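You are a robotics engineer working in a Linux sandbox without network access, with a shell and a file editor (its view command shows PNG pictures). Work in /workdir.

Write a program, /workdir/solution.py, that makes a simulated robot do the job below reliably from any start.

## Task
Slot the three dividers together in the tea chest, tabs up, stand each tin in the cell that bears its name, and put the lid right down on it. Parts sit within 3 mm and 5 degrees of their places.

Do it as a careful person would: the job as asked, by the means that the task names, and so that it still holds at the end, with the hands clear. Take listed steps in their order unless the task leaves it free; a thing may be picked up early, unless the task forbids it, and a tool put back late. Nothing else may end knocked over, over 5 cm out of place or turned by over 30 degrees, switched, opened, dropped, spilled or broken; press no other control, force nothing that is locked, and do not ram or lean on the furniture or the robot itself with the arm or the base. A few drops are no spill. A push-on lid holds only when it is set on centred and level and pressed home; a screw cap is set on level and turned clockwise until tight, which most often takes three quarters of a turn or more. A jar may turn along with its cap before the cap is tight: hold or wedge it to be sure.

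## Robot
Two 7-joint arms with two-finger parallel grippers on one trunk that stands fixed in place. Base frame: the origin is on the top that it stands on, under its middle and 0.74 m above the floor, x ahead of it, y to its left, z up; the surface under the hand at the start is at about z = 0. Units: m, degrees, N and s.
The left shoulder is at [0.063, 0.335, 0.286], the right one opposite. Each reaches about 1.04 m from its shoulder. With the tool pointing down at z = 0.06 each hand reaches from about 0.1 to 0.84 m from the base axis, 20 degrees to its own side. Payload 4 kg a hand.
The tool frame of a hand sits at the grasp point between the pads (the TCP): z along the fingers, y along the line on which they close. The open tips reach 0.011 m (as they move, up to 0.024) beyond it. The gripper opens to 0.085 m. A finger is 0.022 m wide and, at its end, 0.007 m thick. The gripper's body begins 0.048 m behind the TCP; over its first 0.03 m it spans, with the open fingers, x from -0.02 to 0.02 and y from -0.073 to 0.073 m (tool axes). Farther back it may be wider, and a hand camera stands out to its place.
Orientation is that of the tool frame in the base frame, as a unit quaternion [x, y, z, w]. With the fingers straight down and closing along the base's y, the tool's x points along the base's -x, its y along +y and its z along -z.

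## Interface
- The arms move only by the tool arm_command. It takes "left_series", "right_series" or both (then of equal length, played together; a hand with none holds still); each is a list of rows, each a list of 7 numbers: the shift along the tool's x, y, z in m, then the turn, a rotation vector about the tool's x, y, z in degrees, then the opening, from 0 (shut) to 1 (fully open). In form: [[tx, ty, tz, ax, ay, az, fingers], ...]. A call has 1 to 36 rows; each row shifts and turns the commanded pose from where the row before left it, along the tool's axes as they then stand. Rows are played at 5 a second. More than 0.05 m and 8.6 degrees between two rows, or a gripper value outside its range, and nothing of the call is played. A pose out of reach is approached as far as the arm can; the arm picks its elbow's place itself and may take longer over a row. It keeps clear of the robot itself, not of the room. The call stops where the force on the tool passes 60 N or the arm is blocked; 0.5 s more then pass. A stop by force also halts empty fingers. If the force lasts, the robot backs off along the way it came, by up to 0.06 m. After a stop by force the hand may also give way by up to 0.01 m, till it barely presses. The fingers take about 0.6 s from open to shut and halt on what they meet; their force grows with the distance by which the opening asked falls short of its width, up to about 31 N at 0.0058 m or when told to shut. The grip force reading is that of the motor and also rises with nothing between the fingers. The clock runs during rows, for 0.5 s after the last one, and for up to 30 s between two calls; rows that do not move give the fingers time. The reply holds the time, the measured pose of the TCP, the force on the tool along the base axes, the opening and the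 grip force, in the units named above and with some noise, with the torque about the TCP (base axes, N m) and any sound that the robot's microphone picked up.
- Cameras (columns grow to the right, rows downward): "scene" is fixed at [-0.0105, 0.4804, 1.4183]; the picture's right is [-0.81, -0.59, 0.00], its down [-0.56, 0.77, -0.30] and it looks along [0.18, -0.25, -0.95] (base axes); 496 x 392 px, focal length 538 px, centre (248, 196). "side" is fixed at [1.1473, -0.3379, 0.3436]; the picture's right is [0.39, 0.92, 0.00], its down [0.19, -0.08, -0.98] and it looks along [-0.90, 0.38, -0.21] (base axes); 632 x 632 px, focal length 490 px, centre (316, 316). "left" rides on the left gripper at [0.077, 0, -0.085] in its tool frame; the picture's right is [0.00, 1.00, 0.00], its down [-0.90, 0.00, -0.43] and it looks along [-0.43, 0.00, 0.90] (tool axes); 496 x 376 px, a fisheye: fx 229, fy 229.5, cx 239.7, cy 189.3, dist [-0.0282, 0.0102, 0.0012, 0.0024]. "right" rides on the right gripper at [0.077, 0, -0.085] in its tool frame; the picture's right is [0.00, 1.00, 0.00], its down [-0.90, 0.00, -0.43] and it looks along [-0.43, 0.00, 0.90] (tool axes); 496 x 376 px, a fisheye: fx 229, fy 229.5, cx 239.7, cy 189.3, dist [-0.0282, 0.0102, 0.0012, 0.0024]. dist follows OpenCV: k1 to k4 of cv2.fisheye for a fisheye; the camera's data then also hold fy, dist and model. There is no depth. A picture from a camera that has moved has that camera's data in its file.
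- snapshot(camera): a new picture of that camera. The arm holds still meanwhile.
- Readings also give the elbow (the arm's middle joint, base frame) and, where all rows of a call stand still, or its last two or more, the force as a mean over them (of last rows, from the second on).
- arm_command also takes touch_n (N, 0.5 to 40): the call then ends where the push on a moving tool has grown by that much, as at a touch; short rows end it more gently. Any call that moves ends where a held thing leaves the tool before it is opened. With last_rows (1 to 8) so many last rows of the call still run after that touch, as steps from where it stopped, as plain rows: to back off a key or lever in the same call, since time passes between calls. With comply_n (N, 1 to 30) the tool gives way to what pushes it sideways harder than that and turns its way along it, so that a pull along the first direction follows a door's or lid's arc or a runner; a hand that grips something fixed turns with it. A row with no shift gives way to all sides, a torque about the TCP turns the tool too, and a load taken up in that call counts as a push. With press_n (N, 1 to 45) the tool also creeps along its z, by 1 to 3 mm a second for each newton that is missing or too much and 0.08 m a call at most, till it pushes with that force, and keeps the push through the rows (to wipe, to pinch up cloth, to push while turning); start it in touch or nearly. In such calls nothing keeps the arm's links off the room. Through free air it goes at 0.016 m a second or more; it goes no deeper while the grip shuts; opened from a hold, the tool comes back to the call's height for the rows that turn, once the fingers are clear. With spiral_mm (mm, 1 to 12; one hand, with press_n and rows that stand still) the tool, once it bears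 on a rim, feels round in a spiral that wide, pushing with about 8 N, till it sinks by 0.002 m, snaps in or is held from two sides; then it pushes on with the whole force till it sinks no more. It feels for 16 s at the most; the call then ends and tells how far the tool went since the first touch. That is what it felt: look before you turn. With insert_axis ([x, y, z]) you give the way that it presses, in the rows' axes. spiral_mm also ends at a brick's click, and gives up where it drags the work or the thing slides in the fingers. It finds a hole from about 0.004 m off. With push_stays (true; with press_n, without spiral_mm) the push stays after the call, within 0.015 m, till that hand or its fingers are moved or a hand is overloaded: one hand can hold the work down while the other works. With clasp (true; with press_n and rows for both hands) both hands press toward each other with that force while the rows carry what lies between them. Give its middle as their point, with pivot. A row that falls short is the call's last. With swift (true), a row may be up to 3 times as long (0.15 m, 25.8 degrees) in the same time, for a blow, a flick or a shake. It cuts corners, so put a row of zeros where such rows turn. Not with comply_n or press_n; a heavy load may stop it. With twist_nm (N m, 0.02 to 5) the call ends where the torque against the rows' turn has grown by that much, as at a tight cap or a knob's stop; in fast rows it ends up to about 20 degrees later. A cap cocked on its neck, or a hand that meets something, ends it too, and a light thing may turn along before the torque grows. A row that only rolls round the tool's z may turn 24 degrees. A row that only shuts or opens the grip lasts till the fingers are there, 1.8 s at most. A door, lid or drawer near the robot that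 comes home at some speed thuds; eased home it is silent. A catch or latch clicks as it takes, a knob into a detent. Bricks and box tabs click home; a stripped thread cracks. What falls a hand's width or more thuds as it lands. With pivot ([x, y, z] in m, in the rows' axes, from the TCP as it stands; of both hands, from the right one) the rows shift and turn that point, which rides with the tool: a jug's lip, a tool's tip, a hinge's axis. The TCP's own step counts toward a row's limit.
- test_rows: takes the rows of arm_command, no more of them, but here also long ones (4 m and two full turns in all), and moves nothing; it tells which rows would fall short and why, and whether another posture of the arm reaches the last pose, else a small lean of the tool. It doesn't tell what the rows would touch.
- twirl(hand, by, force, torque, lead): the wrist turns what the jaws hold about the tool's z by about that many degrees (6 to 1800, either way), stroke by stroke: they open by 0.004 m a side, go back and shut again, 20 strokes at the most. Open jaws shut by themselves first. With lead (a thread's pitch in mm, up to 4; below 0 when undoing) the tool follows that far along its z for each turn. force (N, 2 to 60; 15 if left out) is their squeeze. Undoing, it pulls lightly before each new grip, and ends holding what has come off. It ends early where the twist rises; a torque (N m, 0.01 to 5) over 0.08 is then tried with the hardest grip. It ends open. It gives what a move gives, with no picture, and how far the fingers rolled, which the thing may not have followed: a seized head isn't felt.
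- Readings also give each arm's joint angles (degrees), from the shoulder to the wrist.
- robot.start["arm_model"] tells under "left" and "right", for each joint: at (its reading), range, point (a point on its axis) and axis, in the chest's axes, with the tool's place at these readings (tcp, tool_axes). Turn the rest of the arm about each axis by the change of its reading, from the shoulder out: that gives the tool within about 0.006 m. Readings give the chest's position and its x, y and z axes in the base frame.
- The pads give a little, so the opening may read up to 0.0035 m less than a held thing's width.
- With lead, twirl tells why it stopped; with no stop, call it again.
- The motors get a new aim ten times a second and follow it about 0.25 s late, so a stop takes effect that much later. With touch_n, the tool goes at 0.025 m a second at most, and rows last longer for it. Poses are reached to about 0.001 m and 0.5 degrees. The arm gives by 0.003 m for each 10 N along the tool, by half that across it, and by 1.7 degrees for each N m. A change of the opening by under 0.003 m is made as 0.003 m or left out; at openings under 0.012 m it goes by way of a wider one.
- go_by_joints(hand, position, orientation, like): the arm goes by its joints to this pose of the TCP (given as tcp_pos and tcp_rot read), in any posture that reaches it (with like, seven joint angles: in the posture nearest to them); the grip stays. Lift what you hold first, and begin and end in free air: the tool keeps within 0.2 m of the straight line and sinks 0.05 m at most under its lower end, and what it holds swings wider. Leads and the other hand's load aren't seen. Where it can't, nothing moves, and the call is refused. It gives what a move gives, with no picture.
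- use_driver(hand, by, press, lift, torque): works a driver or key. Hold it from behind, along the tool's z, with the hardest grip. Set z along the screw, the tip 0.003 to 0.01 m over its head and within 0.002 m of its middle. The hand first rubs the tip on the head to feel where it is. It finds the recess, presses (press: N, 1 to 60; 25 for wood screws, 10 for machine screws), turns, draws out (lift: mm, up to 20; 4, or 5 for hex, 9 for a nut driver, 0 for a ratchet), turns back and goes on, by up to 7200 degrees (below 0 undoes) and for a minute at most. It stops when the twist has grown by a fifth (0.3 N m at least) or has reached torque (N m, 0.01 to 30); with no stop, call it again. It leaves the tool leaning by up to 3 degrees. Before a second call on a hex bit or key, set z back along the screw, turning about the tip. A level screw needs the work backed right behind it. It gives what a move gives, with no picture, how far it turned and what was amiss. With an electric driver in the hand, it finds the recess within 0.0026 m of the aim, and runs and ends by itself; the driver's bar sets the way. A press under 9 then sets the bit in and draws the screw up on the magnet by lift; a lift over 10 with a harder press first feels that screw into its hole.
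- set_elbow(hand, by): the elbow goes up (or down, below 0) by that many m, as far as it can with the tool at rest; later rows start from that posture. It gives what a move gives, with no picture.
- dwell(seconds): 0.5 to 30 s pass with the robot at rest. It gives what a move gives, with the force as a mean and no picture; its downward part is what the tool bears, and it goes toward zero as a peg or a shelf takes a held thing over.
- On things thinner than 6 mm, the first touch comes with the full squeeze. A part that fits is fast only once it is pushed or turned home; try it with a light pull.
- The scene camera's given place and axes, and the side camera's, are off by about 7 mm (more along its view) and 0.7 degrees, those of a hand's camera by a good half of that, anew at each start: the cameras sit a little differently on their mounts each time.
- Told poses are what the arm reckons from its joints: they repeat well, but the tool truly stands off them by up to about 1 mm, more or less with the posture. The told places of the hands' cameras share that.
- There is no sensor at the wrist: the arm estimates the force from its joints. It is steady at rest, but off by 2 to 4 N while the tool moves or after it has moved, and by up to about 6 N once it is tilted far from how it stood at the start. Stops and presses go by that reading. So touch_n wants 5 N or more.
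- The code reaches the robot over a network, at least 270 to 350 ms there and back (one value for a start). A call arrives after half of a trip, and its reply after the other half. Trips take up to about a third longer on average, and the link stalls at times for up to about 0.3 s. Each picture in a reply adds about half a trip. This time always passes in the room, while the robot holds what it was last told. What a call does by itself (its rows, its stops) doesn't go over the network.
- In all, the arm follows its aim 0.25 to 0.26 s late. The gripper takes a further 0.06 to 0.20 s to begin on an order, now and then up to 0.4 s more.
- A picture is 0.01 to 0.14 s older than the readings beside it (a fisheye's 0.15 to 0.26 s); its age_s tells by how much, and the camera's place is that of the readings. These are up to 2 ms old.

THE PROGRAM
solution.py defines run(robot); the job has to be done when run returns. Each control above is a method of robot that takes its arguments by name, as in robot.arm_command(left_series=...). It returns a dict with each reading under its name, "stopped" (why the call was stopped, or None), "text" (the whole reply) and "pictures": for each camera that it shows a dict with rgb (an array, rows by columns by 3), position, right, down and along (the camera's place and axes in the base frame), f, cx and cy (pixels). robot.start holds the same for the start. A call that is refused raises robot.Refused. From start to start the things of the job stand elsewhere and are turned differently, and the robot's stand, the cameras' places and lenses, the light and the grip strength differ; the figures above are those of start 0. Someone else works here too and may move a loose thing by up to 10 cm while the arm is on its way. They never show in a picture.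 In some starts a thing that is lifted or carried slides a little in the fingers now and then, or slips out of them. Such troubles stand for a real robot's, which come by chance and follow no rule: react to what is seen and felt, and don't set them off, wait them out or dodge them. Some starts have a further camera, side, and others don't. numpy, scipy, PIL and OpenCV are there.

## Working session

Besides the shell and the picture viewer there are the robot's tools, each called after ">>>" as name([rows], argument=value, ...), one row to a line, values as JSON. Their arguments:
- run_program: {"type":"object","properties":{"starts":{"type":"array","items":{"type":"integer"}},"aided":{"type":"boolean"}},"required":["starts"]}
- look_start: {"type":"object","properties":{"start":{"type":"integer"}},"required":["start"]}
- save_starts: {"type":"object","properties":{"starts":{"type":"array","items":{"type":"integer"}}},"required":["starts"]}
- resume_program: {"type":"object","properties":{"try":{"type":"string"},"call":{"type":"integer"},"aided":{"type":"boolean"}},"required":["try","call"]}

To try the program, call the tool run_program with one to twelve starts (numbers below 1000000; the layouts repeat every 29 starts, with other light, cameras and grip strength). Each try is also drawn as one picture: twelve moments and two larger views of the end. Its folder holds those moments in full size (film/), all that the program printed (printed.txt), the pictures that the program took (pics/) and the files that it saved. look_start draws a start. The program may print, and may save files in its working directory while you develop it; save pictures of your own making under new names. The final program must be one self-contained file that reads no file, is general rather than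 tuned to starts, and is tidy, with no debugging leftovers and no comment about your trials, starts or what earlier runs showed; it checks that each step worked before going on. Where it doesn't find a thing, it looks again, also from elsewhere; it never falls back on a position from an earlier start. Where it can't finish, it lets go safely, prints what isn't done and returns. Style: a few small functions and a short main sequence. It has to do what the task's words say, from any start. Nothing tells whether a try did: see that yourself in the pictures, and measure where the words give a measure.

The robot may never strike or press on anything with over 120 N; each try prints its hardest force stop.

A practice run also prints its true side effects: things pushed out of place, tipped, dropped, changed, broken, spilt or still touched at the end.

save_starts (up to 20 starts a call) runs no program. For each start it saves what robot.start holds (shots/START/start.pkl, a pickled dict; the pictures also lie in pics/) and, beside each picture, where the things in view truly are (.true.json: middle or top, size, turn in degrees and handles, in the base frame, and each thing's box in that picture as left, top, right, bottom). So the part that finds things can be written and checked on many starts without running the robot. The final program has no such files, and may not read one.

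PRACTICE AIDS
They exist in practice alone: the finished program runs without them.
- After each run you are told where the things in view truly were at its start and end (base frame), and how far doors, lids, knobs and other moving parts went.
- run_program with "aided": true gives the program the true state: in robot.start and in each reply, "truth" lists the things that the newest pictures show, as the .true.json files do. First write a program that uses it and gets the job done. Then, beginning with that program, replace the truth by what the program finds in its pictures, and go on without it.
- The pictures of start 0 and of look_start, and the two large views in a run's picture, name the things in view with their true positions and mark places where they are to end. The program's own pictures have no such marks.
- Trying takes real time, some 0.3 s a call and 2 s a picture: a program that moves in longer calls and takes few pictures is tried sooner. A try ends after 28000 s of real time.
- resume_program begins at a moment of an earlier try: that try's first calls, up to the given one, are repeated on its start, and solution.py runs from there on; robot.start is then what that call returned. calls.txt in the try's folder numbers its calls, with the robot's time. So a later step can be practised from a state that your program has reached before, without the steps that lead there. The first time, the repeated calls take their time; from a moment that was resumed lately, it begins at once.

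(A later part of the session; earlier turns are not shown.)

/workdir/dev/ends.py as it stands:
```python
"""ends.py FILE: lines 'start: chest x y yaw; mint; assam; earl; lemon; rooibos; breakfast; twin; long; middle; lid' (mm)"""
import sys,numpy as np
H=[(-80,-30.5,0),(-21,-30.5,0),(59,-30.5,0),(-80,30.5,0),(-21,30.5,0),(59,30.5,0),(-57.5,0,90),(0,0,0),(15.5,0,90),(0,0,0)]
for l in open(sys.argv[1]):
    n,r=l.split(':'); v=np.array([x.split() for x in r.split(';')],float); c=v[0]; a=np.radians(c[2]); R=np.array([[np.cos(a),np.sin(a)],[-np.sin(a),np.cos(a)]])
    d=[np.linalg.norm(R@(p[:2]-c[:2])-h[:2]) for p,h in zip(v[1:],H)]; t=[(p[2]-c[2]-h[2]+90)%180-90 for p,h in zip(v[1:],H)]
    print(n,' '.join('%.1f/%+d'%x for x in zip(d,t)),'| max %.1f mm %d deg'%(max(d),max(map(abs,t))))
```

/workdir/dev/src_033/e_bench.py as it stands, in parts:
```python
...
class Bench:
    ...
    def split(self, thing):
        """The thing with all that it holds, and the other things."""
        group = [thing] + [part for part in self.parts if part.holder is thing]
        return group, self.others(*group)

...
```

```bash
cd /workdir && cat > /tmp/e33.txt <<'EOF'
160: 283 18 -18; 198 12 -17; 254 -6 163; 331 -29 162; 216 71 162; 272 54 -16; 348 28 -18; 228 35 72; 283 18 -18; 298 13 72; 284 18 162
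161: 299 150 -2; 219 123 178; 277 120 178; 357 117 178; 220 184 -3; 278 181 178; 359 179 -2; 241 152 -92; 298 150 -2; 314 149 88; 300 150 -2
162: 227 -36 -168; 300 8 -169; 241 -1 11; 163 -18 12; 311 -50 12; 253 -62 -169; 175 -78 12; 284 -25 101; 227 -37 -169; 212 -40 -78; 228 -36 11
163: 280 1 -176; 358 37 -176; 300 33 4; 221 28 -176; 362 -23 6; 304 -28 -176; 224 -34 4; 338 5 -86; 280 1 -176; 265 0 -86; 281 1 -176
164: 396 4 -170; 470 47 -169; 413 37 -170; 333 24 -170; 480 -12 11; 424 -23 -170; 345 -36 10; 453 14 100; 397 3 -170; 381 1 100; 397 4 -170
165: 329 -6 78; 342 -90 79; 355 -33 79; 372 45 -102; 282 -78 -102; 297 -20 -102; 313 58 78; 317 -62 168; 329 -7 77; 333 8 168; 330 -6 78
166: 269 62 -153; 326 126 -153; 273 98 -153; 202 61 27; 353 71 28; 302 45 -152; 231 7 28; 320 89 -63; 268 62 -153; 255 54 -62; 269 62 27
167: 333 43 92; 366 -36 -87; 364 23 92; 361 103 92; 305 -38 -87; 302 22 -88; 300 100 92; 335 -14 -178; 332 43 92; 332 58 -178; 333 44 -88
168: 364 -38 175; 447 -14 176; 388 -9 175; 307 -3 176; 442 -75 -4; 383 -70 -5; 302 -63 175; 422 -42 -95; 364 -38 175; 349 -37 -95; 365 -38 175
169: 307 -11 86; 333 -92 86; 337 -34 86; 343 45 86; 271 -90 86; 275 -30 86; 281 50 -94; 303 -68 176; 308 -11 86; 309 4 176; 308 -10 -94
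170: 387 76 -6; 304 54 174; 363 48 174; 442 38 -6; 311 114 -6; 369 108 -6; 448 99 174; 329 82 84; 386 76 -6; 402 74 84; 387 76 -6
171: 313 141 -85; 276 219 -85; 281 158 95; 287 79 95; 337 223 -85; 342 164 95; 348 84 95; 308 198 5; 313 141 -85; 315 125 5; 314 141 95
EOF
python dev/ends.py /tmp/e33.txt; python - <<'EOF'
import cv2,glob,numpy as np
ims=[]
for n in range(160,172):
    fs=sorted(glob.glob(f'/workdir/runs/033_start{n}/pics/*.png'),key=lambda f:int(f.split('/')[-1].split('_')[0]))
    im=cv2.imread(fs[-1])[:300,40:460].copy(); cv2.putText(im,str(n),(5,25),0,.8,(0,0,255),2); ims.append(im)
cv2.imwrite('/workdir/pics/m.png',np.vstack([np.hstack(ims[i:i+4]) for i in (0,4,8)]))
EOF
```

```text
160 1.8/+1 1.5/+1 1.3/+0 0.8/+0 0.7/+2 0.9/+0 0.8/+0 0.0/+0 0.3/+0 1.0/+0 | max 1.8 mm 2 deg
161 1.2/+0 0.3/+0 0.5/+0 0.7/-1 1.1/+0 0.6/+0 0.5/+0 1.0/+0 0.7/+0 1.0/+0 | max 1.2 mm 1 deg
162 2.7/-1 0.8/-1 0.4/+0 1.0/+0 1.0/-1 0.6/+0 1.2/-1 1.0/-1 0.8/+0 1.0/-1 | max 2.7 mm 1 deg
163 0.3/+0 1.2/+0 2.1/+0 0.8/+2 0.9/+0 0.9/+0 0.6/+0 0.0/+0 0.5/+0 1.0/+0 | max 2.1 mm 2 deg
164 1.1/+1 1.8/+0 0.5/+0 0.2/+1 2.1/+0 1.8/+0 0.4/+0 1.4/+0 0.4/+0 1.0/+0 | max 2.1 mm 1 deg
165 0.6/+1 0.5/+1 1.0/+0 0.5/+0 2.2/+0 1.6/+0 0.2/+0 1.0/-1 1.4/+0 1.0/+0 | max 2.2 mm 1 deg
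166 0.7/+0 1.1/+0 1.5/+0 1.1/+1 0.8/+1 1.3/+1 0.9/+0 1.0/+0 1.0/+1 0.0/+0 | max 1.5 mm 1 deg
167 0.3/+1 0.2/+0 0.4/+0 0.3/+1 1.6/+0 1.0/+0 0.5/+0 1.0/+0 0.7/+0 1.0/+0 | max 1.6 mm 1 deg
168 0.9/+1 0.6/+0 1.0/+1 1.0/+1 0.8/+0 0.6/+0 1.2/+0 0.0/+0 0.6/+0 1.0/+0 | max 1.2 mm 1 deg
169 1.5/+0 1.0/+0 1.6/+0 1.3/+0 0.2/+0 0.3/+0 0.4/+0 1.0/+0 1.0/+0 1.4/+0 | max 1.6 mm 0 deg
170 0.3/+0 0.2/+0 1.6/+0 0.8/+0 0.6/+0 1.5/+0 0.8/+0 1.0/+0 0.6/+0 0.0/+0 | max 1.6 mm 0 deg
171 1.0/+0 1.3/+0 0.9/+0 0.7/+0 0.7/+0 1.0/+0 0.3/+0 0.0/+0 0.9/+0 1.0/+0 | max 1.3 mm 0 deg
```

View /workdir/pics/m.png

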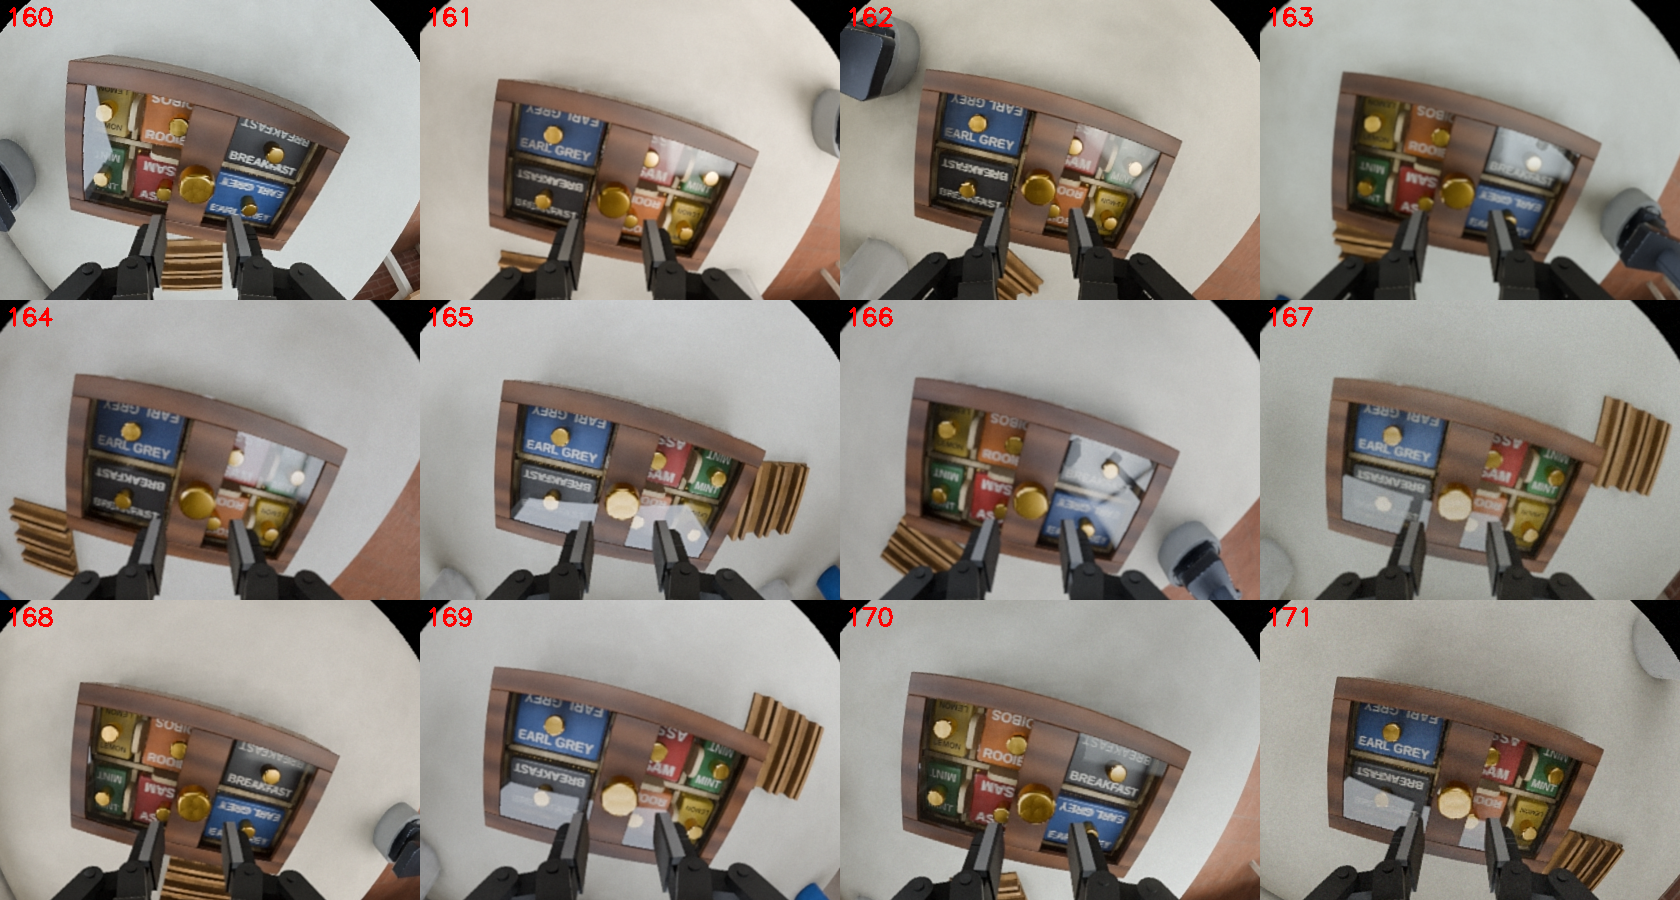

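>>> run_program(starts=[172,173,174,175,176,177,178,179,180,181,182,183])

```text
start 172: the program ran to its end; ended at 696 s after 234 calls; force stops 0; side effects: none; picture: runs/034_start172/film.png
truly, at the start (base frame, m): tea chest middle [0.384, -0.03, 0.027], turned 4.0 degrees; mint tin middle [0.524, -0.408, 0.031], turned 4.0 degrees; assam tin middle [0.261, -0.294, 0.031], turned 88.0 degrees; earl grey tin middle [0.449, -0.17, 0.031], turned 8.0 degrees; lemon tin middle [0.3, -0.197, 0.031], turned 99.0 degrees; rooibos tin middle [0.418, -0.277, 0.031], turned 131.0 degrees; breakfast tin middle [0.173, -0.35, 0.031], turned 57.0 degrees; twin tab divider middle [0.445, 0.151, 0.035], turned 9.0 degrees; long divider middle [0.452, 0.107, 0.035], turned 9.0 degrees; middle tab divider middle [0.439, 0.196, 0.035], turned 9.0 degrees; tea chest lid middle [0.386, 0.407, 0.028], turned -177.0 degrees; divider stand middle [0.445, 0.151, 0.011], turned -81.0 degrees; mug middle [0.59, -0.6, 0.048], turned 40.0 degrees
truly, at the end (base frame, m): tea chest middle [0.384, -0.03, 0.027], turned 4.0 degrees; mint tin middle [0.307, -0.067, 0.041], turned 4.0 degrees; assam tin middle [0.365, -0.063, 0.041], turned 5.0 degrees; earl grey tin middle [0.444, -0.057, 0.041], turned 5.0 degrees; lemon tin middle [0.302, -0.007, 0.041], turned 3.0 degrees; rooibos tin middle [0.36, -0.002, 0.041], turned 5.0 degrees; breakfast tin middle [0.44, 0.005, 0.041], turned -175.0 degrees; twin tab divider middle [0.327, -0.035, 0.039], turned -86.0 degrees; long divider middle [0.384, -0.03, 0.039], turned 4.0 degrees; middle tab divider middle [0.399, -0.029, 0.039], turned -85.0 degrees; tea chest lid middle [0.384, -0.031, 0.074],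 turned -176.0 degrees; mug middle [0.59, 0.5, 0.048], turned 40.0 degrees; mug middle [0.59, -0.6, 0.048], turned 40.0 degrees; divider stand middle [0.445, 0.152, 0.011], turned -81.0 degrees

start 173: the program ran to its end; ended at 702 s after 227 calls; force stops 0; side effects: none; picture: runs/034_start173/film.png
truly, at the start (base frame, m): tea chest middle [0.332, 0.059, 0.027], turned -89.0 degrees; mint tin middle [0.353, -0.33, 0.031], turned -58.0 degrees; assam tin middle [0.25, -0.25, 0.031], turned 32.0 degrees; earl grey tin middle [0.536, 0.011, 0.031], turned -65.0 degrees; lemon tin middle [0.17, -0.016, 0.031], turned 20.0 degrees; rooibos tin middle [0.488, -0.288, 0.031], turned -145.0 degrees; breakfast tin middle [0.25, -0.408, 0.031], turned -169.0 degrees; twin tab divider middle [0.275, 0.272, 0.035], turned 3.0 degrees; long divider middle [0.277, 0.227, 0.035], turned 3.0 degrees; middle tab divider middle [0.273, 0.317, 0.035], turned 3.0 degrees; tea chest lid middle [0.233, 0.499, 0.028], turned -70.0 degrees; divider stand middle [0.275, 0.272, 0.011], turned -87.0 degrees
truly, at the end (base frame, m): tea chest middle [0.331, 0.059, 0.027], turned -89.0 degrees; mint tin middle [0.299, 0.138, 0.041], turned 91.0 degrees; assam tin middle [0.3, 0.079, 0.041], turned -89.0 degrees; earl grey tin middle [0.301, 0.0, 0.041], turned 91.0 degrees; lemon tin middle [0.36, 0.14, 0.041], turned -89.0 degrees; rooibos tin middle [0.362, 0.081, 0.041], turned -89.0 degrees; breakfast tin middle [0.363, 0.001, 0.041], turned 91.0 degrees; twin tab divider middle [0.33, 0.117, 0.039], turned 1.0 degrees; long divider middle [0.331, 0.059, 0.039], turned -89.0 degrees; middle tab divider middle [0.331, 0.043, 0.039], turned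 1.0 degrees; tea chest lid middle [0.332, 0.059, 0.074], turned 91.0 degrees; mug middle [0.59, -0.5, 0.048], turned 40.0 degrees; mug middle [0.59, 0.6, 0.048], turned 40.0 degrees; divider stand middle [0.274, 0.272, 0.011], turned -87.0 degrees

start 174: the program ran to its end; ended at 886 s after 283 calls; force stops 0; side effects: none; picture: runs/034_start174/film.png
truly, at the start (base frame, m): tea chest middle [0.267, 0.061, 0.027], turned 86.0 degrees; mint tin middle [0.07, 0.437, 0.031], turned -166.0 degrees; assam tin middle [0.364, 0.367, 0.031], turned 121.0 degrees; earl grey tin middle [0.124, 0.124, 0.031], turned -140.0 degrees; lemon tin middle [0.447, 0.256, 0.031], turned -176.0 degrees; rooibos tin middle [0.186, 0.281, 0.031], turned -58.0 degrees; breakfast tin middle [0.409, 0.481, 0.031], turned -148.0 degrees; twin tab divider middle [0.246, -0.149, 0.035], turned 178.0 degrees; long divider middle [0.247, -0.104, 0.035], turned 178.0 degrees; middle tab divider middle [0.244, -0.194, 0.035], turned 178.0 degrees; tea chest lid middle [0.322, -0.343, 0.028], turned 166.0 degrees; divider stand middle [0.246, -0.149, 0.011], turned 88.0 degrees
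truly, at the end (base frame, m): tea chest middle [0.267, 0.061, 0.027], turned 86.0 degrees; mint tin middle [0.291, -0.022, 0.041], turned 86.0 degrees; assam tin middle [0.295, 0.037, 0.041], turned -94.0 degrees; earl grey tin middle [0.3, 0.118, 0.041], turned -94.0 degrees; lemon tin middle [0.23, -0.017, 0.041], turned 86.0 degrees; rooibos tin middle [0.235, 0.042, 0.041], turned -94.0 degrees; breakfast tin middle [0.241, 0.121, 0.041], turned -94.0 degrees; twin tab divider middle [0.262, 0.004, 0.039], turned 176.0 degrees; long divider middle [0.266, 0.061, 0.039], turned 86.0 degrees; middle tab divider middle [0.268, 0.076, 0.039], turned 176.0 degrees; tea chest lid middle [0.267, 0.062, 0.074], turned 86.0 degrees; mug middle [0.01, -0.5, 0.048], turned -140.0 degrees
the long divider slipped out of the fingers
the assam tin stands otherwise than it seemed
the lid slipped out of the fingers

start 175: the program ran to its end; ended at 714 s after 236 calls; force stops 0; side effects: none; picture: runs/034_start175/film.png
truly, at the start (base frame, m): tea chest middle [0.327, 0.039, 0.027], turned -106.0 degrees; mint tin middle [0.372, -0.26, 0.031], turned -113.0 degrees; assam tin middle [0.176, -0.192, 0.031], turned -71.0 degrees; earl grey tin middle [0.394, -0.152, 0.031], turned -101.0 degrees; lemon tin middle [0.288, -0.185, 0.031], turned 82.0 degrees; rooibos tin middle [0.488, -0.235, 0.031], turned -166.0 degrees; breakfast tin middle [0.289, -0.454, 0.031], turned 103.0 degrees; twin tab divider middle [0.252, 0.273, 0.035], turned 9.0 degrees; long divider middle [0.259, 0.228, 0.035], turned 9.0 degrees; middle tab divider middle [0.245, 0.317, 0.035], turned 9.0 degrees; tea chest lid middle [0.345, 0.434, 0.028], turned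 -178.0 degrees; mug middle [0.59, -0.5, 0.048], turned 40.0 degrees; divider stand middle [0.252, 0.273, 0.011], turned -81.0 degrees
truly, at the end (base frame, m): tea chest middle [0.327, 0.039, 0.027], turned -106.0 degrees; mint tin middle [0.32, 0.124, 0.041], turned -106.0 degrees; assam tin middle [0.303, 0.067, 0.041], turned -106.0 degrees; earl grey tin middle [0.282, -0.009, 0.041], turned 74.0 degrees; lemon tin middle [0.378, 0.107, 0.041], turned -107.0 degrees; rooibos tin middle [0.363, 0.051, 0.041], turned 74.0 degrees; breakfast tin middle [0.341, -0.026, 0.041], turned -106.0 degrees; twin tab divider middle [0.344, 0.094, 0.039], turned -16.0 degrees; long divider middle [0.328, 0.039, 0.039], turned -106.0 degrees; middle tab divider middle [0.323, 0.024, 0.039], turned -16.0 degrees; tea chest lid middle [0.328, 0.038, 0.074], turned -106.0 degrees; mug middle [0.59, -0.5, 0.048], turned 40.0 degrees; mug middle [0.59, 0.6, 0.048], turned 40.0 degrees; divider stand middle [0.251, 0.274, 0.011], turned -80.0 degrees

start 176: the program ran to its end; ended at 661 s after 212 calls; force stops 0; side effects: none; picture: runs/034_start176/film.png
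truly, at the start (base frame, m): tea chest middle [0.263, -0.025, 0.027], turned -171.0 degrees; mint tin middle [0.169, 0.451, 0.031], turned 41.0 degrees; assam tin middle [0.424, 0.278, 0.031], turned -58.0 degrees; earl grey tin middle [0.027, 0.111, 0.031], turned 95.0 degrees; lemon tin middle [0.366, 0.192, 0.031], turned 115.0 degrees; rooibos tin middle [0.271, 0.217, 0.031], turned 13.0 degrees; breakfast tin middle [0.265, 0.329, 0.031], turned 91.0 degrees; twin tab divider middle [0.246, -0.214, 0.035], turned 174.0 degrees; long divider middle [0.25, -0.17, 0.035], turned 174.0 degrees; middle tab divider middle [0.242, -0.259, 0.035], turned 174.0 degrees; tea chest lid middle [0.328, -0.44, 0.028], turned -133.0 degrees; divider stand middle [0.246, -0.214, 0.011], turned 84.0 degrees
truly, at the end (base frame, m): tea chest middle [0.264, -0.024, 0.027], turned -171.0 degrees; mint tin middle [0.339, 0.018, 0.041], turned 10.0 degrees; assam tin middle [0.281, 0.01, 0.041], turned 9.0 degrees; earl grey tin middle [0.201, -0.005, 0.041], turned -171.0 degrees; lemon tin middle [0.349, -0.041, 0.041], turned -171.0 degrees; rooibos tin middle [0.29, -0.052, 0.041], turned -171.0 degrees; breakfast tin middle [0.212, -0.065, 0.041], turned 9.0 degrees; twin tab divider middle [0.321, -0.015, 0.039], turned -81.0 degrees; long divider middle [0.264, -0.025, 0.039], turned -171.0 degrees; middle tab divider middle [0.249, -0.027, 0.039], turned 99.0 degrees; tea chest lid middle [0.264, -0.024, 0.074], turned 9.0 degrees; divider stand middle [0.246, -0.214, 0.011], turned 85.0 degrees; mug middle [0.01, -0.55, 0.048], turned -140.0 degrees; mug middle [0.01, 0.55, 0.048], turned -140.0 degrees

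start 177: the program ran to its end; ended at 758 s after 238 calls; force stops 0; side effects: none; picture: runs/034_start177/film.png
truly, at the start (base frame, m): tea chest middle [0.288, -0.065, 0.027], turned -80.0 degrees; mint tin middle [0.468, -0.45, 0.031], turned 123.0 degrees; assam tin middle [0.282, -0.266, 0.031], turned 178.0 degrees; earl grey tin middle [0.46, -0.227, 0.031], turned -60.0 degrees; lemon tin middle [0.191, -0.249, 0.031], turned -34.0 degrees; rooibos tin middle [0.553, -0.292, 0.031], turned -66.0 degrees; breakfast tin middle [0.247, -0.415, 0.031], turned 45.0 degrees; twin tab divider middle [0.296, 0.148, 0.035], turned 1.0 degrees; long divider middle [0.297, 0.103, 0.035], turned 1.0 degrees; middle tab divider middle [0.296, 0.193, 0.035], turned 1.0 degrees; tea chest lid middle [0.295, 0.385, 0.028], turned 62.0 degrees; divider stand middle [0.296, 0.148, 0.011], turned -89.0 degrees
truly, at the end (base frame, m): tea chest middle [0.288, -0.065, 0.027], turned -80.0 degrees; mint tin middle [0.243, 0.009, 0.041], turned -80.0 degrees; assam tin middle [0.253, -0.048, 0.041], turned 100.0 degrees; earl grey tin middle [0.268, -0.128, 0.041], turned 101.0 degrees; lemon tin middle [0.303, 0.019, 0.041], turned -80.0 degrees; rooibos tin middle [0.313, -0.038, 0.041], turned 100.0 degrees; breakfast tin middle [0.327, -0.118, 0.041], turned -80.0 degrees; twin tab divider middle [0.277, -0.008, 0.039], turned 10.0 degrees; long divider middle [0.288, -0.065, 0.039], turned -80.0 degrees; middle tab divider middle [0.29, -0.08, 0.039], turned 10.0 degrees; tea chest lid middle [0.289, -0.065, 0.074], turned -80.0 degrees; mug middle [0.59, 0.5, 0.048], turned 40.0 degrees; mug middle [0.59, -0.6, 0.048], turned 40.0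 degrees
the earl grey tin was missed by the fingers

start 178: the program ran to its end; ended at 796 s after 238 calls; force stops 0; side effects: none; picture: runs/034_start178/film.png
truly, at the start (base frame, m): tea chest middle [0.314, -0.007, 0.027], turned -82.0 degrees; mint tin middle [0.281, 0.279, 0.031], turned 141.0 degrees; assam tin middle [0.384, 0.321, 0.031], turned 73.0 degrees; earl grey tin middle [0.225, 0.176, 0.031], turned 47.0 degrees; lemon tin middle [0.527, 0.129, 0.031], turned -110.0 degrees; rooibos tin middle [0.335, 0.185, 0.031], turned 122.0 degrees; breakfast tin middle [0.456, 0.451, 0.031], turned -5.0 degrees; twin tab divider middle [0.219, -0.228, 0.035], turned -169.0 degrees; long divider middle [0.21, -0.184, 0.035], turned -169.0 degrees; middle tab divider middle [0.227, -0.272, 0.035], turned -169.0 degrees; tea chest lid middle [0.296, -0.45, 0.028], turned 47.0 degrees; divider stand middle [0.219, -0.228, 0.011], turned 101.0 degrees
truly, at the end (base frame, m): tea chest middle [0.315, -0.006, 0.027], turned -83.0 degrees; mint tin middle [0.274, 0.068, 0.041], turned -83.0 degrees; assam tin middle [0.283, 0.011, 0.041], turned -81.0 degrees; earl grey tin middle [0.292, -0.068, 0.041], turned 97.0 degrees; lemon tin middle [0.335, 0.078, 0.041], turned 97.0 degrees; rooibos tin middle [0.343, 0.02, 0.041], turned -82.0 degrees; breakfast tin middle [0.352, -0.06, 0.041], turned -82.0 degrees; twin tab divider middle [0.307, 0.051, 0.039], turned 7.0 degrees; long divider middle [0.315, -0.006, 0.039], turned -83.0 degrees; middle tab divider middle [0.317, -0.022, 0.039], turned 7.0 degrees; tea chest lid middle [0.315, -0.006, 0.074], turned 97.0 degrees; mug middle [0.06, -0.55, 0.048], turned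 -140.0 degrees; mug middle [0.06, 0.55, 0.048], turned -140.0 degrees; divider stand middle [0.218, -0.228, 0.011], turned 101.0 degrees
the lid slipped out of the fingers

start 179: the program ran to its end; ended at 723 s after 226 calls; force stops 0; side effects: none; picture: runs/034_start179/film.png
truly, at the start (base frame, m): tea chest middle [0.308, -0.011, 0.027], turned 86.0 degrees; mint tin middle [0.348, 0.27, 0.031], turned 119.0 degrees; assam tin middle [0.475, 0.244, 0.031], turned -17.0 degrees; earl grey tin middle [0.157, 0.098, 0.031], turned -81.0 degrees; lemon tin middle [0.485, 0.039, 0.031], turned -44.0 degrees; rooibos tin middle [0.366, 0.184, 0.031], turned 89.0 degrees; breakfast tin middle [0.468, 0.456, 0.031], turned -100.0 degrees; twin tab divider middle [0.312, -0.227, 0.035], turned 171.0 degrees; long divider middle [0.319, -0.182, 0.035], turned 171.0 degrees; middle tab divider middle [0.305, -0.271, 0.035], turned 171.0 degrees; tea chest lid middle [0.38, -0.387, 0.028], turned 0.0 degrees; divider stand middle [0.312, -0.227, 0.011], turned 81.0 degrees
truly, at the end (base frame, m): tea chest middle [0.308, -0.011, 0.027], turned 86.0 degrees; mint tin middle [0.333, -0.093, 0.041], turned 87.0 degrees; assam tin middle [0.337, -0.034, 0.041], turned -94.0 degrees; earl grey tin middle [0.343, 0.046, 0.041], turned -94.0 degrees; lemon tin middle [0.272, -0.089, 0.041], turned -94.0 degrees; rooibos tin middle [0.276, -0.031, 0.041], turned 86.0 degrees; breakfast tin middle [0.283, 0.049, 0.041], turned 86.0 degrees; twin tab divider middle [0.305, -0.068, 0.039], turned 176.0 degrees; long divider middle [0.308, -0.011, 0.039], turned 86.0 degrees; middle tab divider middle [0.31, 0.005, 0.039], turned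 -4.0 degrees; tea chest lid middle [0.308, -0.011, 0.074], turned 86.0 degrees; divider stand middle [0.312, -0.225, 0.011], turned 81.0 degrees; mug middle [0.06, 0.55, 0.048], turned -140.0 degrees; mug middle [0.06, -0.55, 0.048], turned -140.0 degrees
the middle tab divider slipped out of the fingers

start 180: the program ran to its end; ended at 661 s after 216 calls; force stops 0; side effects: none; picture: runs/034_start180/film.png
truly, at the start (base frame, m): tea chest middle [0.334, -0.017, 0.027], turned 89.0 degrees; mint tin middle [0.328, 0.415, 0.031], turned -179.0 degrees; assam tin middle [0.518, 0.2, 0.031], turned -123.0 degrees; earl grey tin middle [0.131, 0.207, 0.031], turned 33.0 degrees; lemon tin middle [0.32, 0.174, 0.031], turned 16.0 degrees; rooibos tin middle [0.296, 0.319, 0.031], turned 102.0 degrees; breakfast tin middle [0.454, 0.471, 0.031], turned -53.0 degrees; twin tab divider middle [0.228, -0.224, 0.035], turned 178.0 degrees; long divider middle [0.229, -0.179, 0.035], turned 178.0 degrees; middle tab divider middle [0.226, -0.269, 0.035], turned 178.0 degrees; tea chest lid middle [0.318, -0.455, 0.028], turned 131.0 degrees; divider stand middle [0.228, -0.224, 0.011], turned 88.0 degrees
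truly, at the end (base frame, m): tea chest middle [0.334, -0.017, 0.027], turned 89.0 degrees; mint tin middle [0.362, -0.097, 0.041], turned 89.0 degrees; assam tin middle [0.365, -0.039, 0.041], turned -91.0 degrees; earl grey tin middle [0.366, 0.042, 0.041], turned 89.0 degrees; lemon tin middle [0.302, -0.096, 0.041], turned -91.0 degrees; rooibos tin middle [0.304, -0.037, 0.041], turned 89.0 degrees; breakfast tin middle [0.304, 0.043, 0.041], turned -91.0 degrees; twin tab divider middle [0.333, -0.074, 0.039], turned 178.0 degrees; long divider middle [0.334, -0.017, 0.039], turned 89.0 degrees; middle tab divider middle [0.334, -0.002, 0.039], turned 179.0 degrees; tea chest lid middle [0.334, -0.017, 0.074], turned 89.0 degrees; mug middle [0.06, -0.55, 0.048], turned -140.0 degrees; mug middle [0.06, 0.55, 0.048], turned -140.0 degrees; divider stand middle [0.228, -0.224, 0.011], turned 88.0 degrees

start 181: the program ran to its end; ended at 833 s after 272 calls; force stops 0; side effects: none; picture: runs/034_start181/film.png
truly, at the start (base frame, m): tea chest middle [0.276, 0.025, 0.027], turned -20.0 degrees; mint tin middle [0.157, 0.484, 0.031], turned 133.0 degrees; assam tin middle [0.413, 0.365, 0.031], turned 44.0 degrees; earl grey tin middle [0.169, 0.249, 0.031], turned -17.0 degrees; lemon tin middle [0.428, 0.24, 0.031], turned 72.0 degrees; rooibos tin middle [0.271, 0.353, 0.031], turned 96.0 degrees; breakfast tin middle [0.539, 0.346, 0.031], turned 171.0 degrees; twin tab divider middle [0.269, -0.169, 0.035], turned 172.0 degrees; long divider middle [0.275, -0.124, 0.035], turned 172.0 degrees; middle tab divider middle [0.262, -0.214, 0.035], turned 172.0 degrees; tea chest lid middle [0.347, -0.388, 0.028], turned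 137.0 degrees; divider stand middle [0.269, -0.169, 0.011], turned 82.0 degrees
truly, at the end (base frame, m): tea chest middle [0.276, 0.024, 0.027], turned -20.0 degrees; mint tin middle [0.191, 0.023, 0.041], turned 162.0 degrees; assam tin middle [0.246, 0.002, 0.041], turned -20.0 degrees; earl grey tin middle [0.322, -0.023, 0.041], turned 160.0 degrees; lemon tin middle [0.211, 0.08, 0.041], turned -20.0 degrees; rooibos tin middle [0.267, 0.059, 0.041], turned -20.0 degrees; breakfast tin middle [0.341, 0.033, 0.041], turned -19.0 degrees; twin tab divider middle [0.221, 0.043, 0.039], turned 70.0 degrees; long divider middle [0.276, 0.024, 0.039], turned -20.0 degrees; middle tab divider middle [0.291, 0.019, 0.039], turned 71.0 degrees; tea chest lid middle [0.276, 0.025, 0.074], turned 160.0 degrees; divider stand middle [0.269, -0.169, 0.011], turned 82.0 degrees; mug middle [0.01, -0.5, 0.048], turned -140.0 degrees
the mint tin was missed by the fingers

start 182: the program ran to its end; ended at 791 s after 254 calls; force stops 0; side effects: none; picture: runs/034_start182/film.png
truly, at the start (base frame, m): tea chest middle [0.316, -0.029, 0.027], turned 145.0 degrees; mint tin middle [0.177, 0.328, 0.031], turned -57.0 degrees; assam tin middle [0.476, 0.312, 0.031], turned 90.0 degrees; earl grey tin middle [0.124, 0.15, 0.031], turned 158.0 degrees; lemon tin middle [0.338, 0.183, 0.031], turned 53.0 degrees; rooibos tin middle [0.296, 0.306, 0.031], turned -122.0 degrees; breakfast tin middle [0.281, 0.492, 0.031], turned 3.0 degrees; twin tab divider middle [0.368, -0.276, 0.035], turned 179.0 degrees; long divider middle [0.368, -0.231, 0.035], turned 179.0 degrees; middle tab divider middle [0.367, -0.321, 0.035], turned 179.0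 degrees; tea chest lid middle [0.278, -0.504, 0.028], turned -149.0 degrees; divider stand middle [0.368, -0.276, 0.011], turned 89.0 degrees
truly, at the end (base frame, m): tea chest middle [0.316, -0.028, 0.027], turned 145.0 degrees; mint tin middle [0.4, -0.049, 0.041], turned -35.0 degrees; assam tin middle [0.351, -0.016, 0.041], turned 145.0 degrees; earl grey tin middle [0.285, 0.029, 0.041], turned 146.0 degrees; lemon tin middle [0.365, -0.099, 0.041], turned 144.0 degrees; rooibos tin middle [0.317, -0.065, 0.041], turned -35.0 degrees; breakfast tin middle [0.25, -0.02, 0.041], turned 144.0 degrees; twin tab divider middle [0.363, -0.061, 0.039], turned -124.0 degrees; long divider middle [0.316, -0.028, 0.039], turned 145.0 degrees; middle tab divider middle [0.304, -0.019, 0.039], turned -125.0 degrees; tea chest lid middle [0.316, -0.028, 0.074], turned -35.0 degrees; divider stand middle [0.368, -0.276, 0.011], turned 89.0 degrees; mug middle [0.01, 0.5, 0.048], turned -140.0 degrees
the breakfast tin is not where it was

start 183: the program ran to its end; ended at 746 s after 250 calls; force stops 0; side effects: none; picture: runs/034_start183/film.png
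truly, at the start (base frame, m): tea chest middle [0.27, -0.057, 0.027], turned -151.0 degrees; mint tin middle [0.416, -0.432, 0.031], turned -97.0 degrees; assam tin middle [0.296, -0.363, 0.031], turned -81.0 degrees; earl grey tin middle [0.498, -0.238, 0.031], turned -174.0 degrees; lemon tin middle [0.329, -0.218, 0.031], turned 117.0 degrees; rooibos tin middle [0.431, -0.357, 0.031], turned -79.0 degrees; breakfast tin middle [0.198, -0.371, 0.031], turned -70.0 degrees; twin tab divider middle [0.385, 0.159, 0.035], turned -23.0 degrees; long divider middle [0.367, 0.117, 0.035], turned -23.0 degrees; middle tab divider middle [0.402, 0.2, 0.035], turned -23.0 degrees; tea chest lid middle [0.249, 0.356, 0.028], turned 12.0 degrees; divider stand middle [0.385, 0.159, 0.011], turned -113.0 degrees; mug middle [0.59, -0.6, 0.048], turned 40.0 degrees
truly, at the end (base frame, m): tea chest middle [0.27, -0.056, 0.027], turned -151.0 degrees; mint tin middle [0.324, 0.009, 0.041], turned 29.0 degrees; assam tin middle [0.275, -0.019, 0.041], turned 29.0 degrees; earl grey tin middle [0.203, -0.057, 0.041], turned 28.0 degrees; lemon tin middle [0.354, -0.045, 0.041], turned -152.0 degrees; rooibos tin middle [0.302, -0.072, 0.041], turned 28.0 degrees; breakfast tin middle [0.234, -0.11, 0.041], turned -152.0 degrees; twin tab divider middle [0.32, -0.028, 0.039], turned -61.0 degrees; long divider middle [0.27, -0.056, 0.039], turned -151.0 degrees; middle tab divider middle [0.256, -0.063, 0.039], turned -61.0 degrees; tea chest lid middle [0.271, -0.056, 0.074], turned -151.0 degrees; mug middle [0.59, 0.5, 0.048], turned 40.0 degrees; mug middle [0.59, -0.6, 0.048], turned 40.0 degrees; divider stand middle [0.385, 0.159, 0.011], turned -113.0 degrees
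```

```bash
cd /workdir && cat > /tmp/e34.txt <<'EOF'
172: 384 -30 4; 307 -67 4; 365 -63 5; 444 -57 5; 302 -7 3; 360 -2 5; 440 5 -175; 327 -35 -86; 384 -30 4; 399 -29 -85; 384 -31 -176
173: 331 59 -89; 299 138 91; 300 79 -89; 301 0 91; 360 140 -89; 362 81 -89; 363 1 91; 330 117 1; 331 59 -89; 331 43 1; 332 59 91
174: 267 61 86; 291 -22 86; 295 37 -94; 300 118 -94; 230 -17 86; 235 42 -94; 241 121 -94; 262 4 176; 266 61 86; 268 76 176; 267 62 86
175: 327 39 -106; 320 124 -106; 303 67 -106; 282 -9 74; 378 107 -107; 363 51 74; 341 -26 -106; 344 94 -16; 328 39 -106; 323 24 -16; 328 38 -106
176: 264 -24 -171; 339 18 10; 281 10 9; 201 -5 -171; 349 -41 -171; 290 -52 -171; 212 -65 9; 321 -15 -81; 264 -25 -171; 249 -27 99; 264 -24 9
177: 288 -65 -80; 243 9 -80; 253 -48 100; 268 -128 101; 303 19 -80; 313 -38 100; 327 -118 -80; 277 -8 10; 288 -65 -80; 290 -80 10; 289 -65 -80
178: 315 -6 -83; 274 68 -83; 283 11 -81; 292 -68 97; 335 78 97; 343 20 -82; 352 -60 -82; 307 51 7; 315 -6 -83; 317 -22 7; 315 -6 97
179: 308 -11 86; 333 -93 87; 337 -34 -94; 343 46 -94; 272 -89 -94; 276 -31 86; 283 49 86; 305 -68 176; 308 -11 86; 310 5 -4; 308 -11 86
180: 334 -17 89; 362 -97 89; 365 -39 -91; 366 42 89; 302 -96 -91; 304 -37 89; 304 43 -91; 333 -74 178; 334 -17 89; 334 -2 179; 334 -17 89
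181: 276 24 -20; 191 23 162; 246 2 -20; 322 -23 160; 211 80 -20; 267 59 -20; 341 33 -19; 221 43 70; 276 24 -20; 291 19 71; 276 25 160
182: 316 -28 145; 400 -49 -35; 351 -16 145; 285 29 146; 365 -99 144; 317 -65 -35; 250 -20 144; 363 -61 -124; 316 -28 145; 304 -19 -125; 316 -28 -35
183: 270 -56 -151; 324 9 29; 275 -19 29; 203 -57 28; 354 -45 -152; 302 -72 28; 234 -110 -152; 320 -28 -61; 270 -56 -151; 256 -63 -61; 271 -56 -151
EOF
python dev/ends.py /tmp/e34.txt
```

```text
172 1.2/+0 1.1/+1 1.2/+1 1.8/-1 1.3/+1 0.9/+1 1.1/+0 0.0/+0 0.5/+1 1.0/+0 | max 1.8 mm 1 deg
173 0.5/+0 0.5/+0 0.7/+0 0.5/+0 1.0/+0 0.7/+0 0.5/+0 0.0/+0 0.6/+0 1.0/+0 | max 1.0 mm 0 deg
174 1.4/+0 1.3/+0 1.6/+0 1.0/+0 0.2/+0 1.0/+0 1.1/+0 1.0/+0 0.5/+0 1.0/+0 | max 1.6 mm 0 deg
175 0.4/+0 0.8/+0 0.7/+0 0.6/-1 0.9/+0 1.0/+0 1.2/+0 1.0/+0 0.3/+0 1.4/+0 | max 1.4 mm 1 deg
176 1.0/+1 1.2/+0 1.9/+0 1.4/+0 1.3/+0 2.2/+0 0.2/+0 1.0/+0 0.7/+0 0.0/+0 | max 2.2 mm 1 deg
177 1.2/+0 2.1/+0 0.5/+1 1.1/+0 1.7/+0 1.3/+0 1.1/+0 0.0/+0 0.7/+0 1.0/+0 | max 2.1 mm 1 deg
178 1.9/+0 0.8/+2 0.3/+0 1.0/+0 1.5/+1 1.0/+1 1.0/+0 0.0/+0 0.6/+0 0.0/+0 | max 1.9 mm 2 deg
179 0.2/+1 0.1/+0 0.5/+0 0.3/+0 1.2/+0 1.6/+0 1.1/+0 0.0/+0 1.1/+0 0.0/+0 | max 1.6 mm 1 deg
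180 1.2/+0 1.0/+0 0.7/+0 0.5/+0 1.0/+0 0.7/+0 0.5/-1 0.0/+0 0.6/+0 0.0/+0 | max 1.2 mm 1 deg
181 0.7/+2 0.5/+0 2.1/+0 0.3/+0 0.9/+0 1.0/+1 1.2/+0 0.0/+0 0.5/+1 1.0/+0 | max 2.1 mm 2 deg
182 1.0/+0 1.0/+0 1.8/+1 1.0/-1 1.3/+0 0.9/-1 0.1/+1 0.0/+0 0.7/+0 0.0/+0 | max 1.8 mm 1 deg
183 1.3/+0 1.4/+0 1.1/-1 1.3/-1 1.3/-1 1.5/-1 0.3/+0 0.0/+0 0.7/+0 1.0/+0 | max 1.5 mm 1 deg
```

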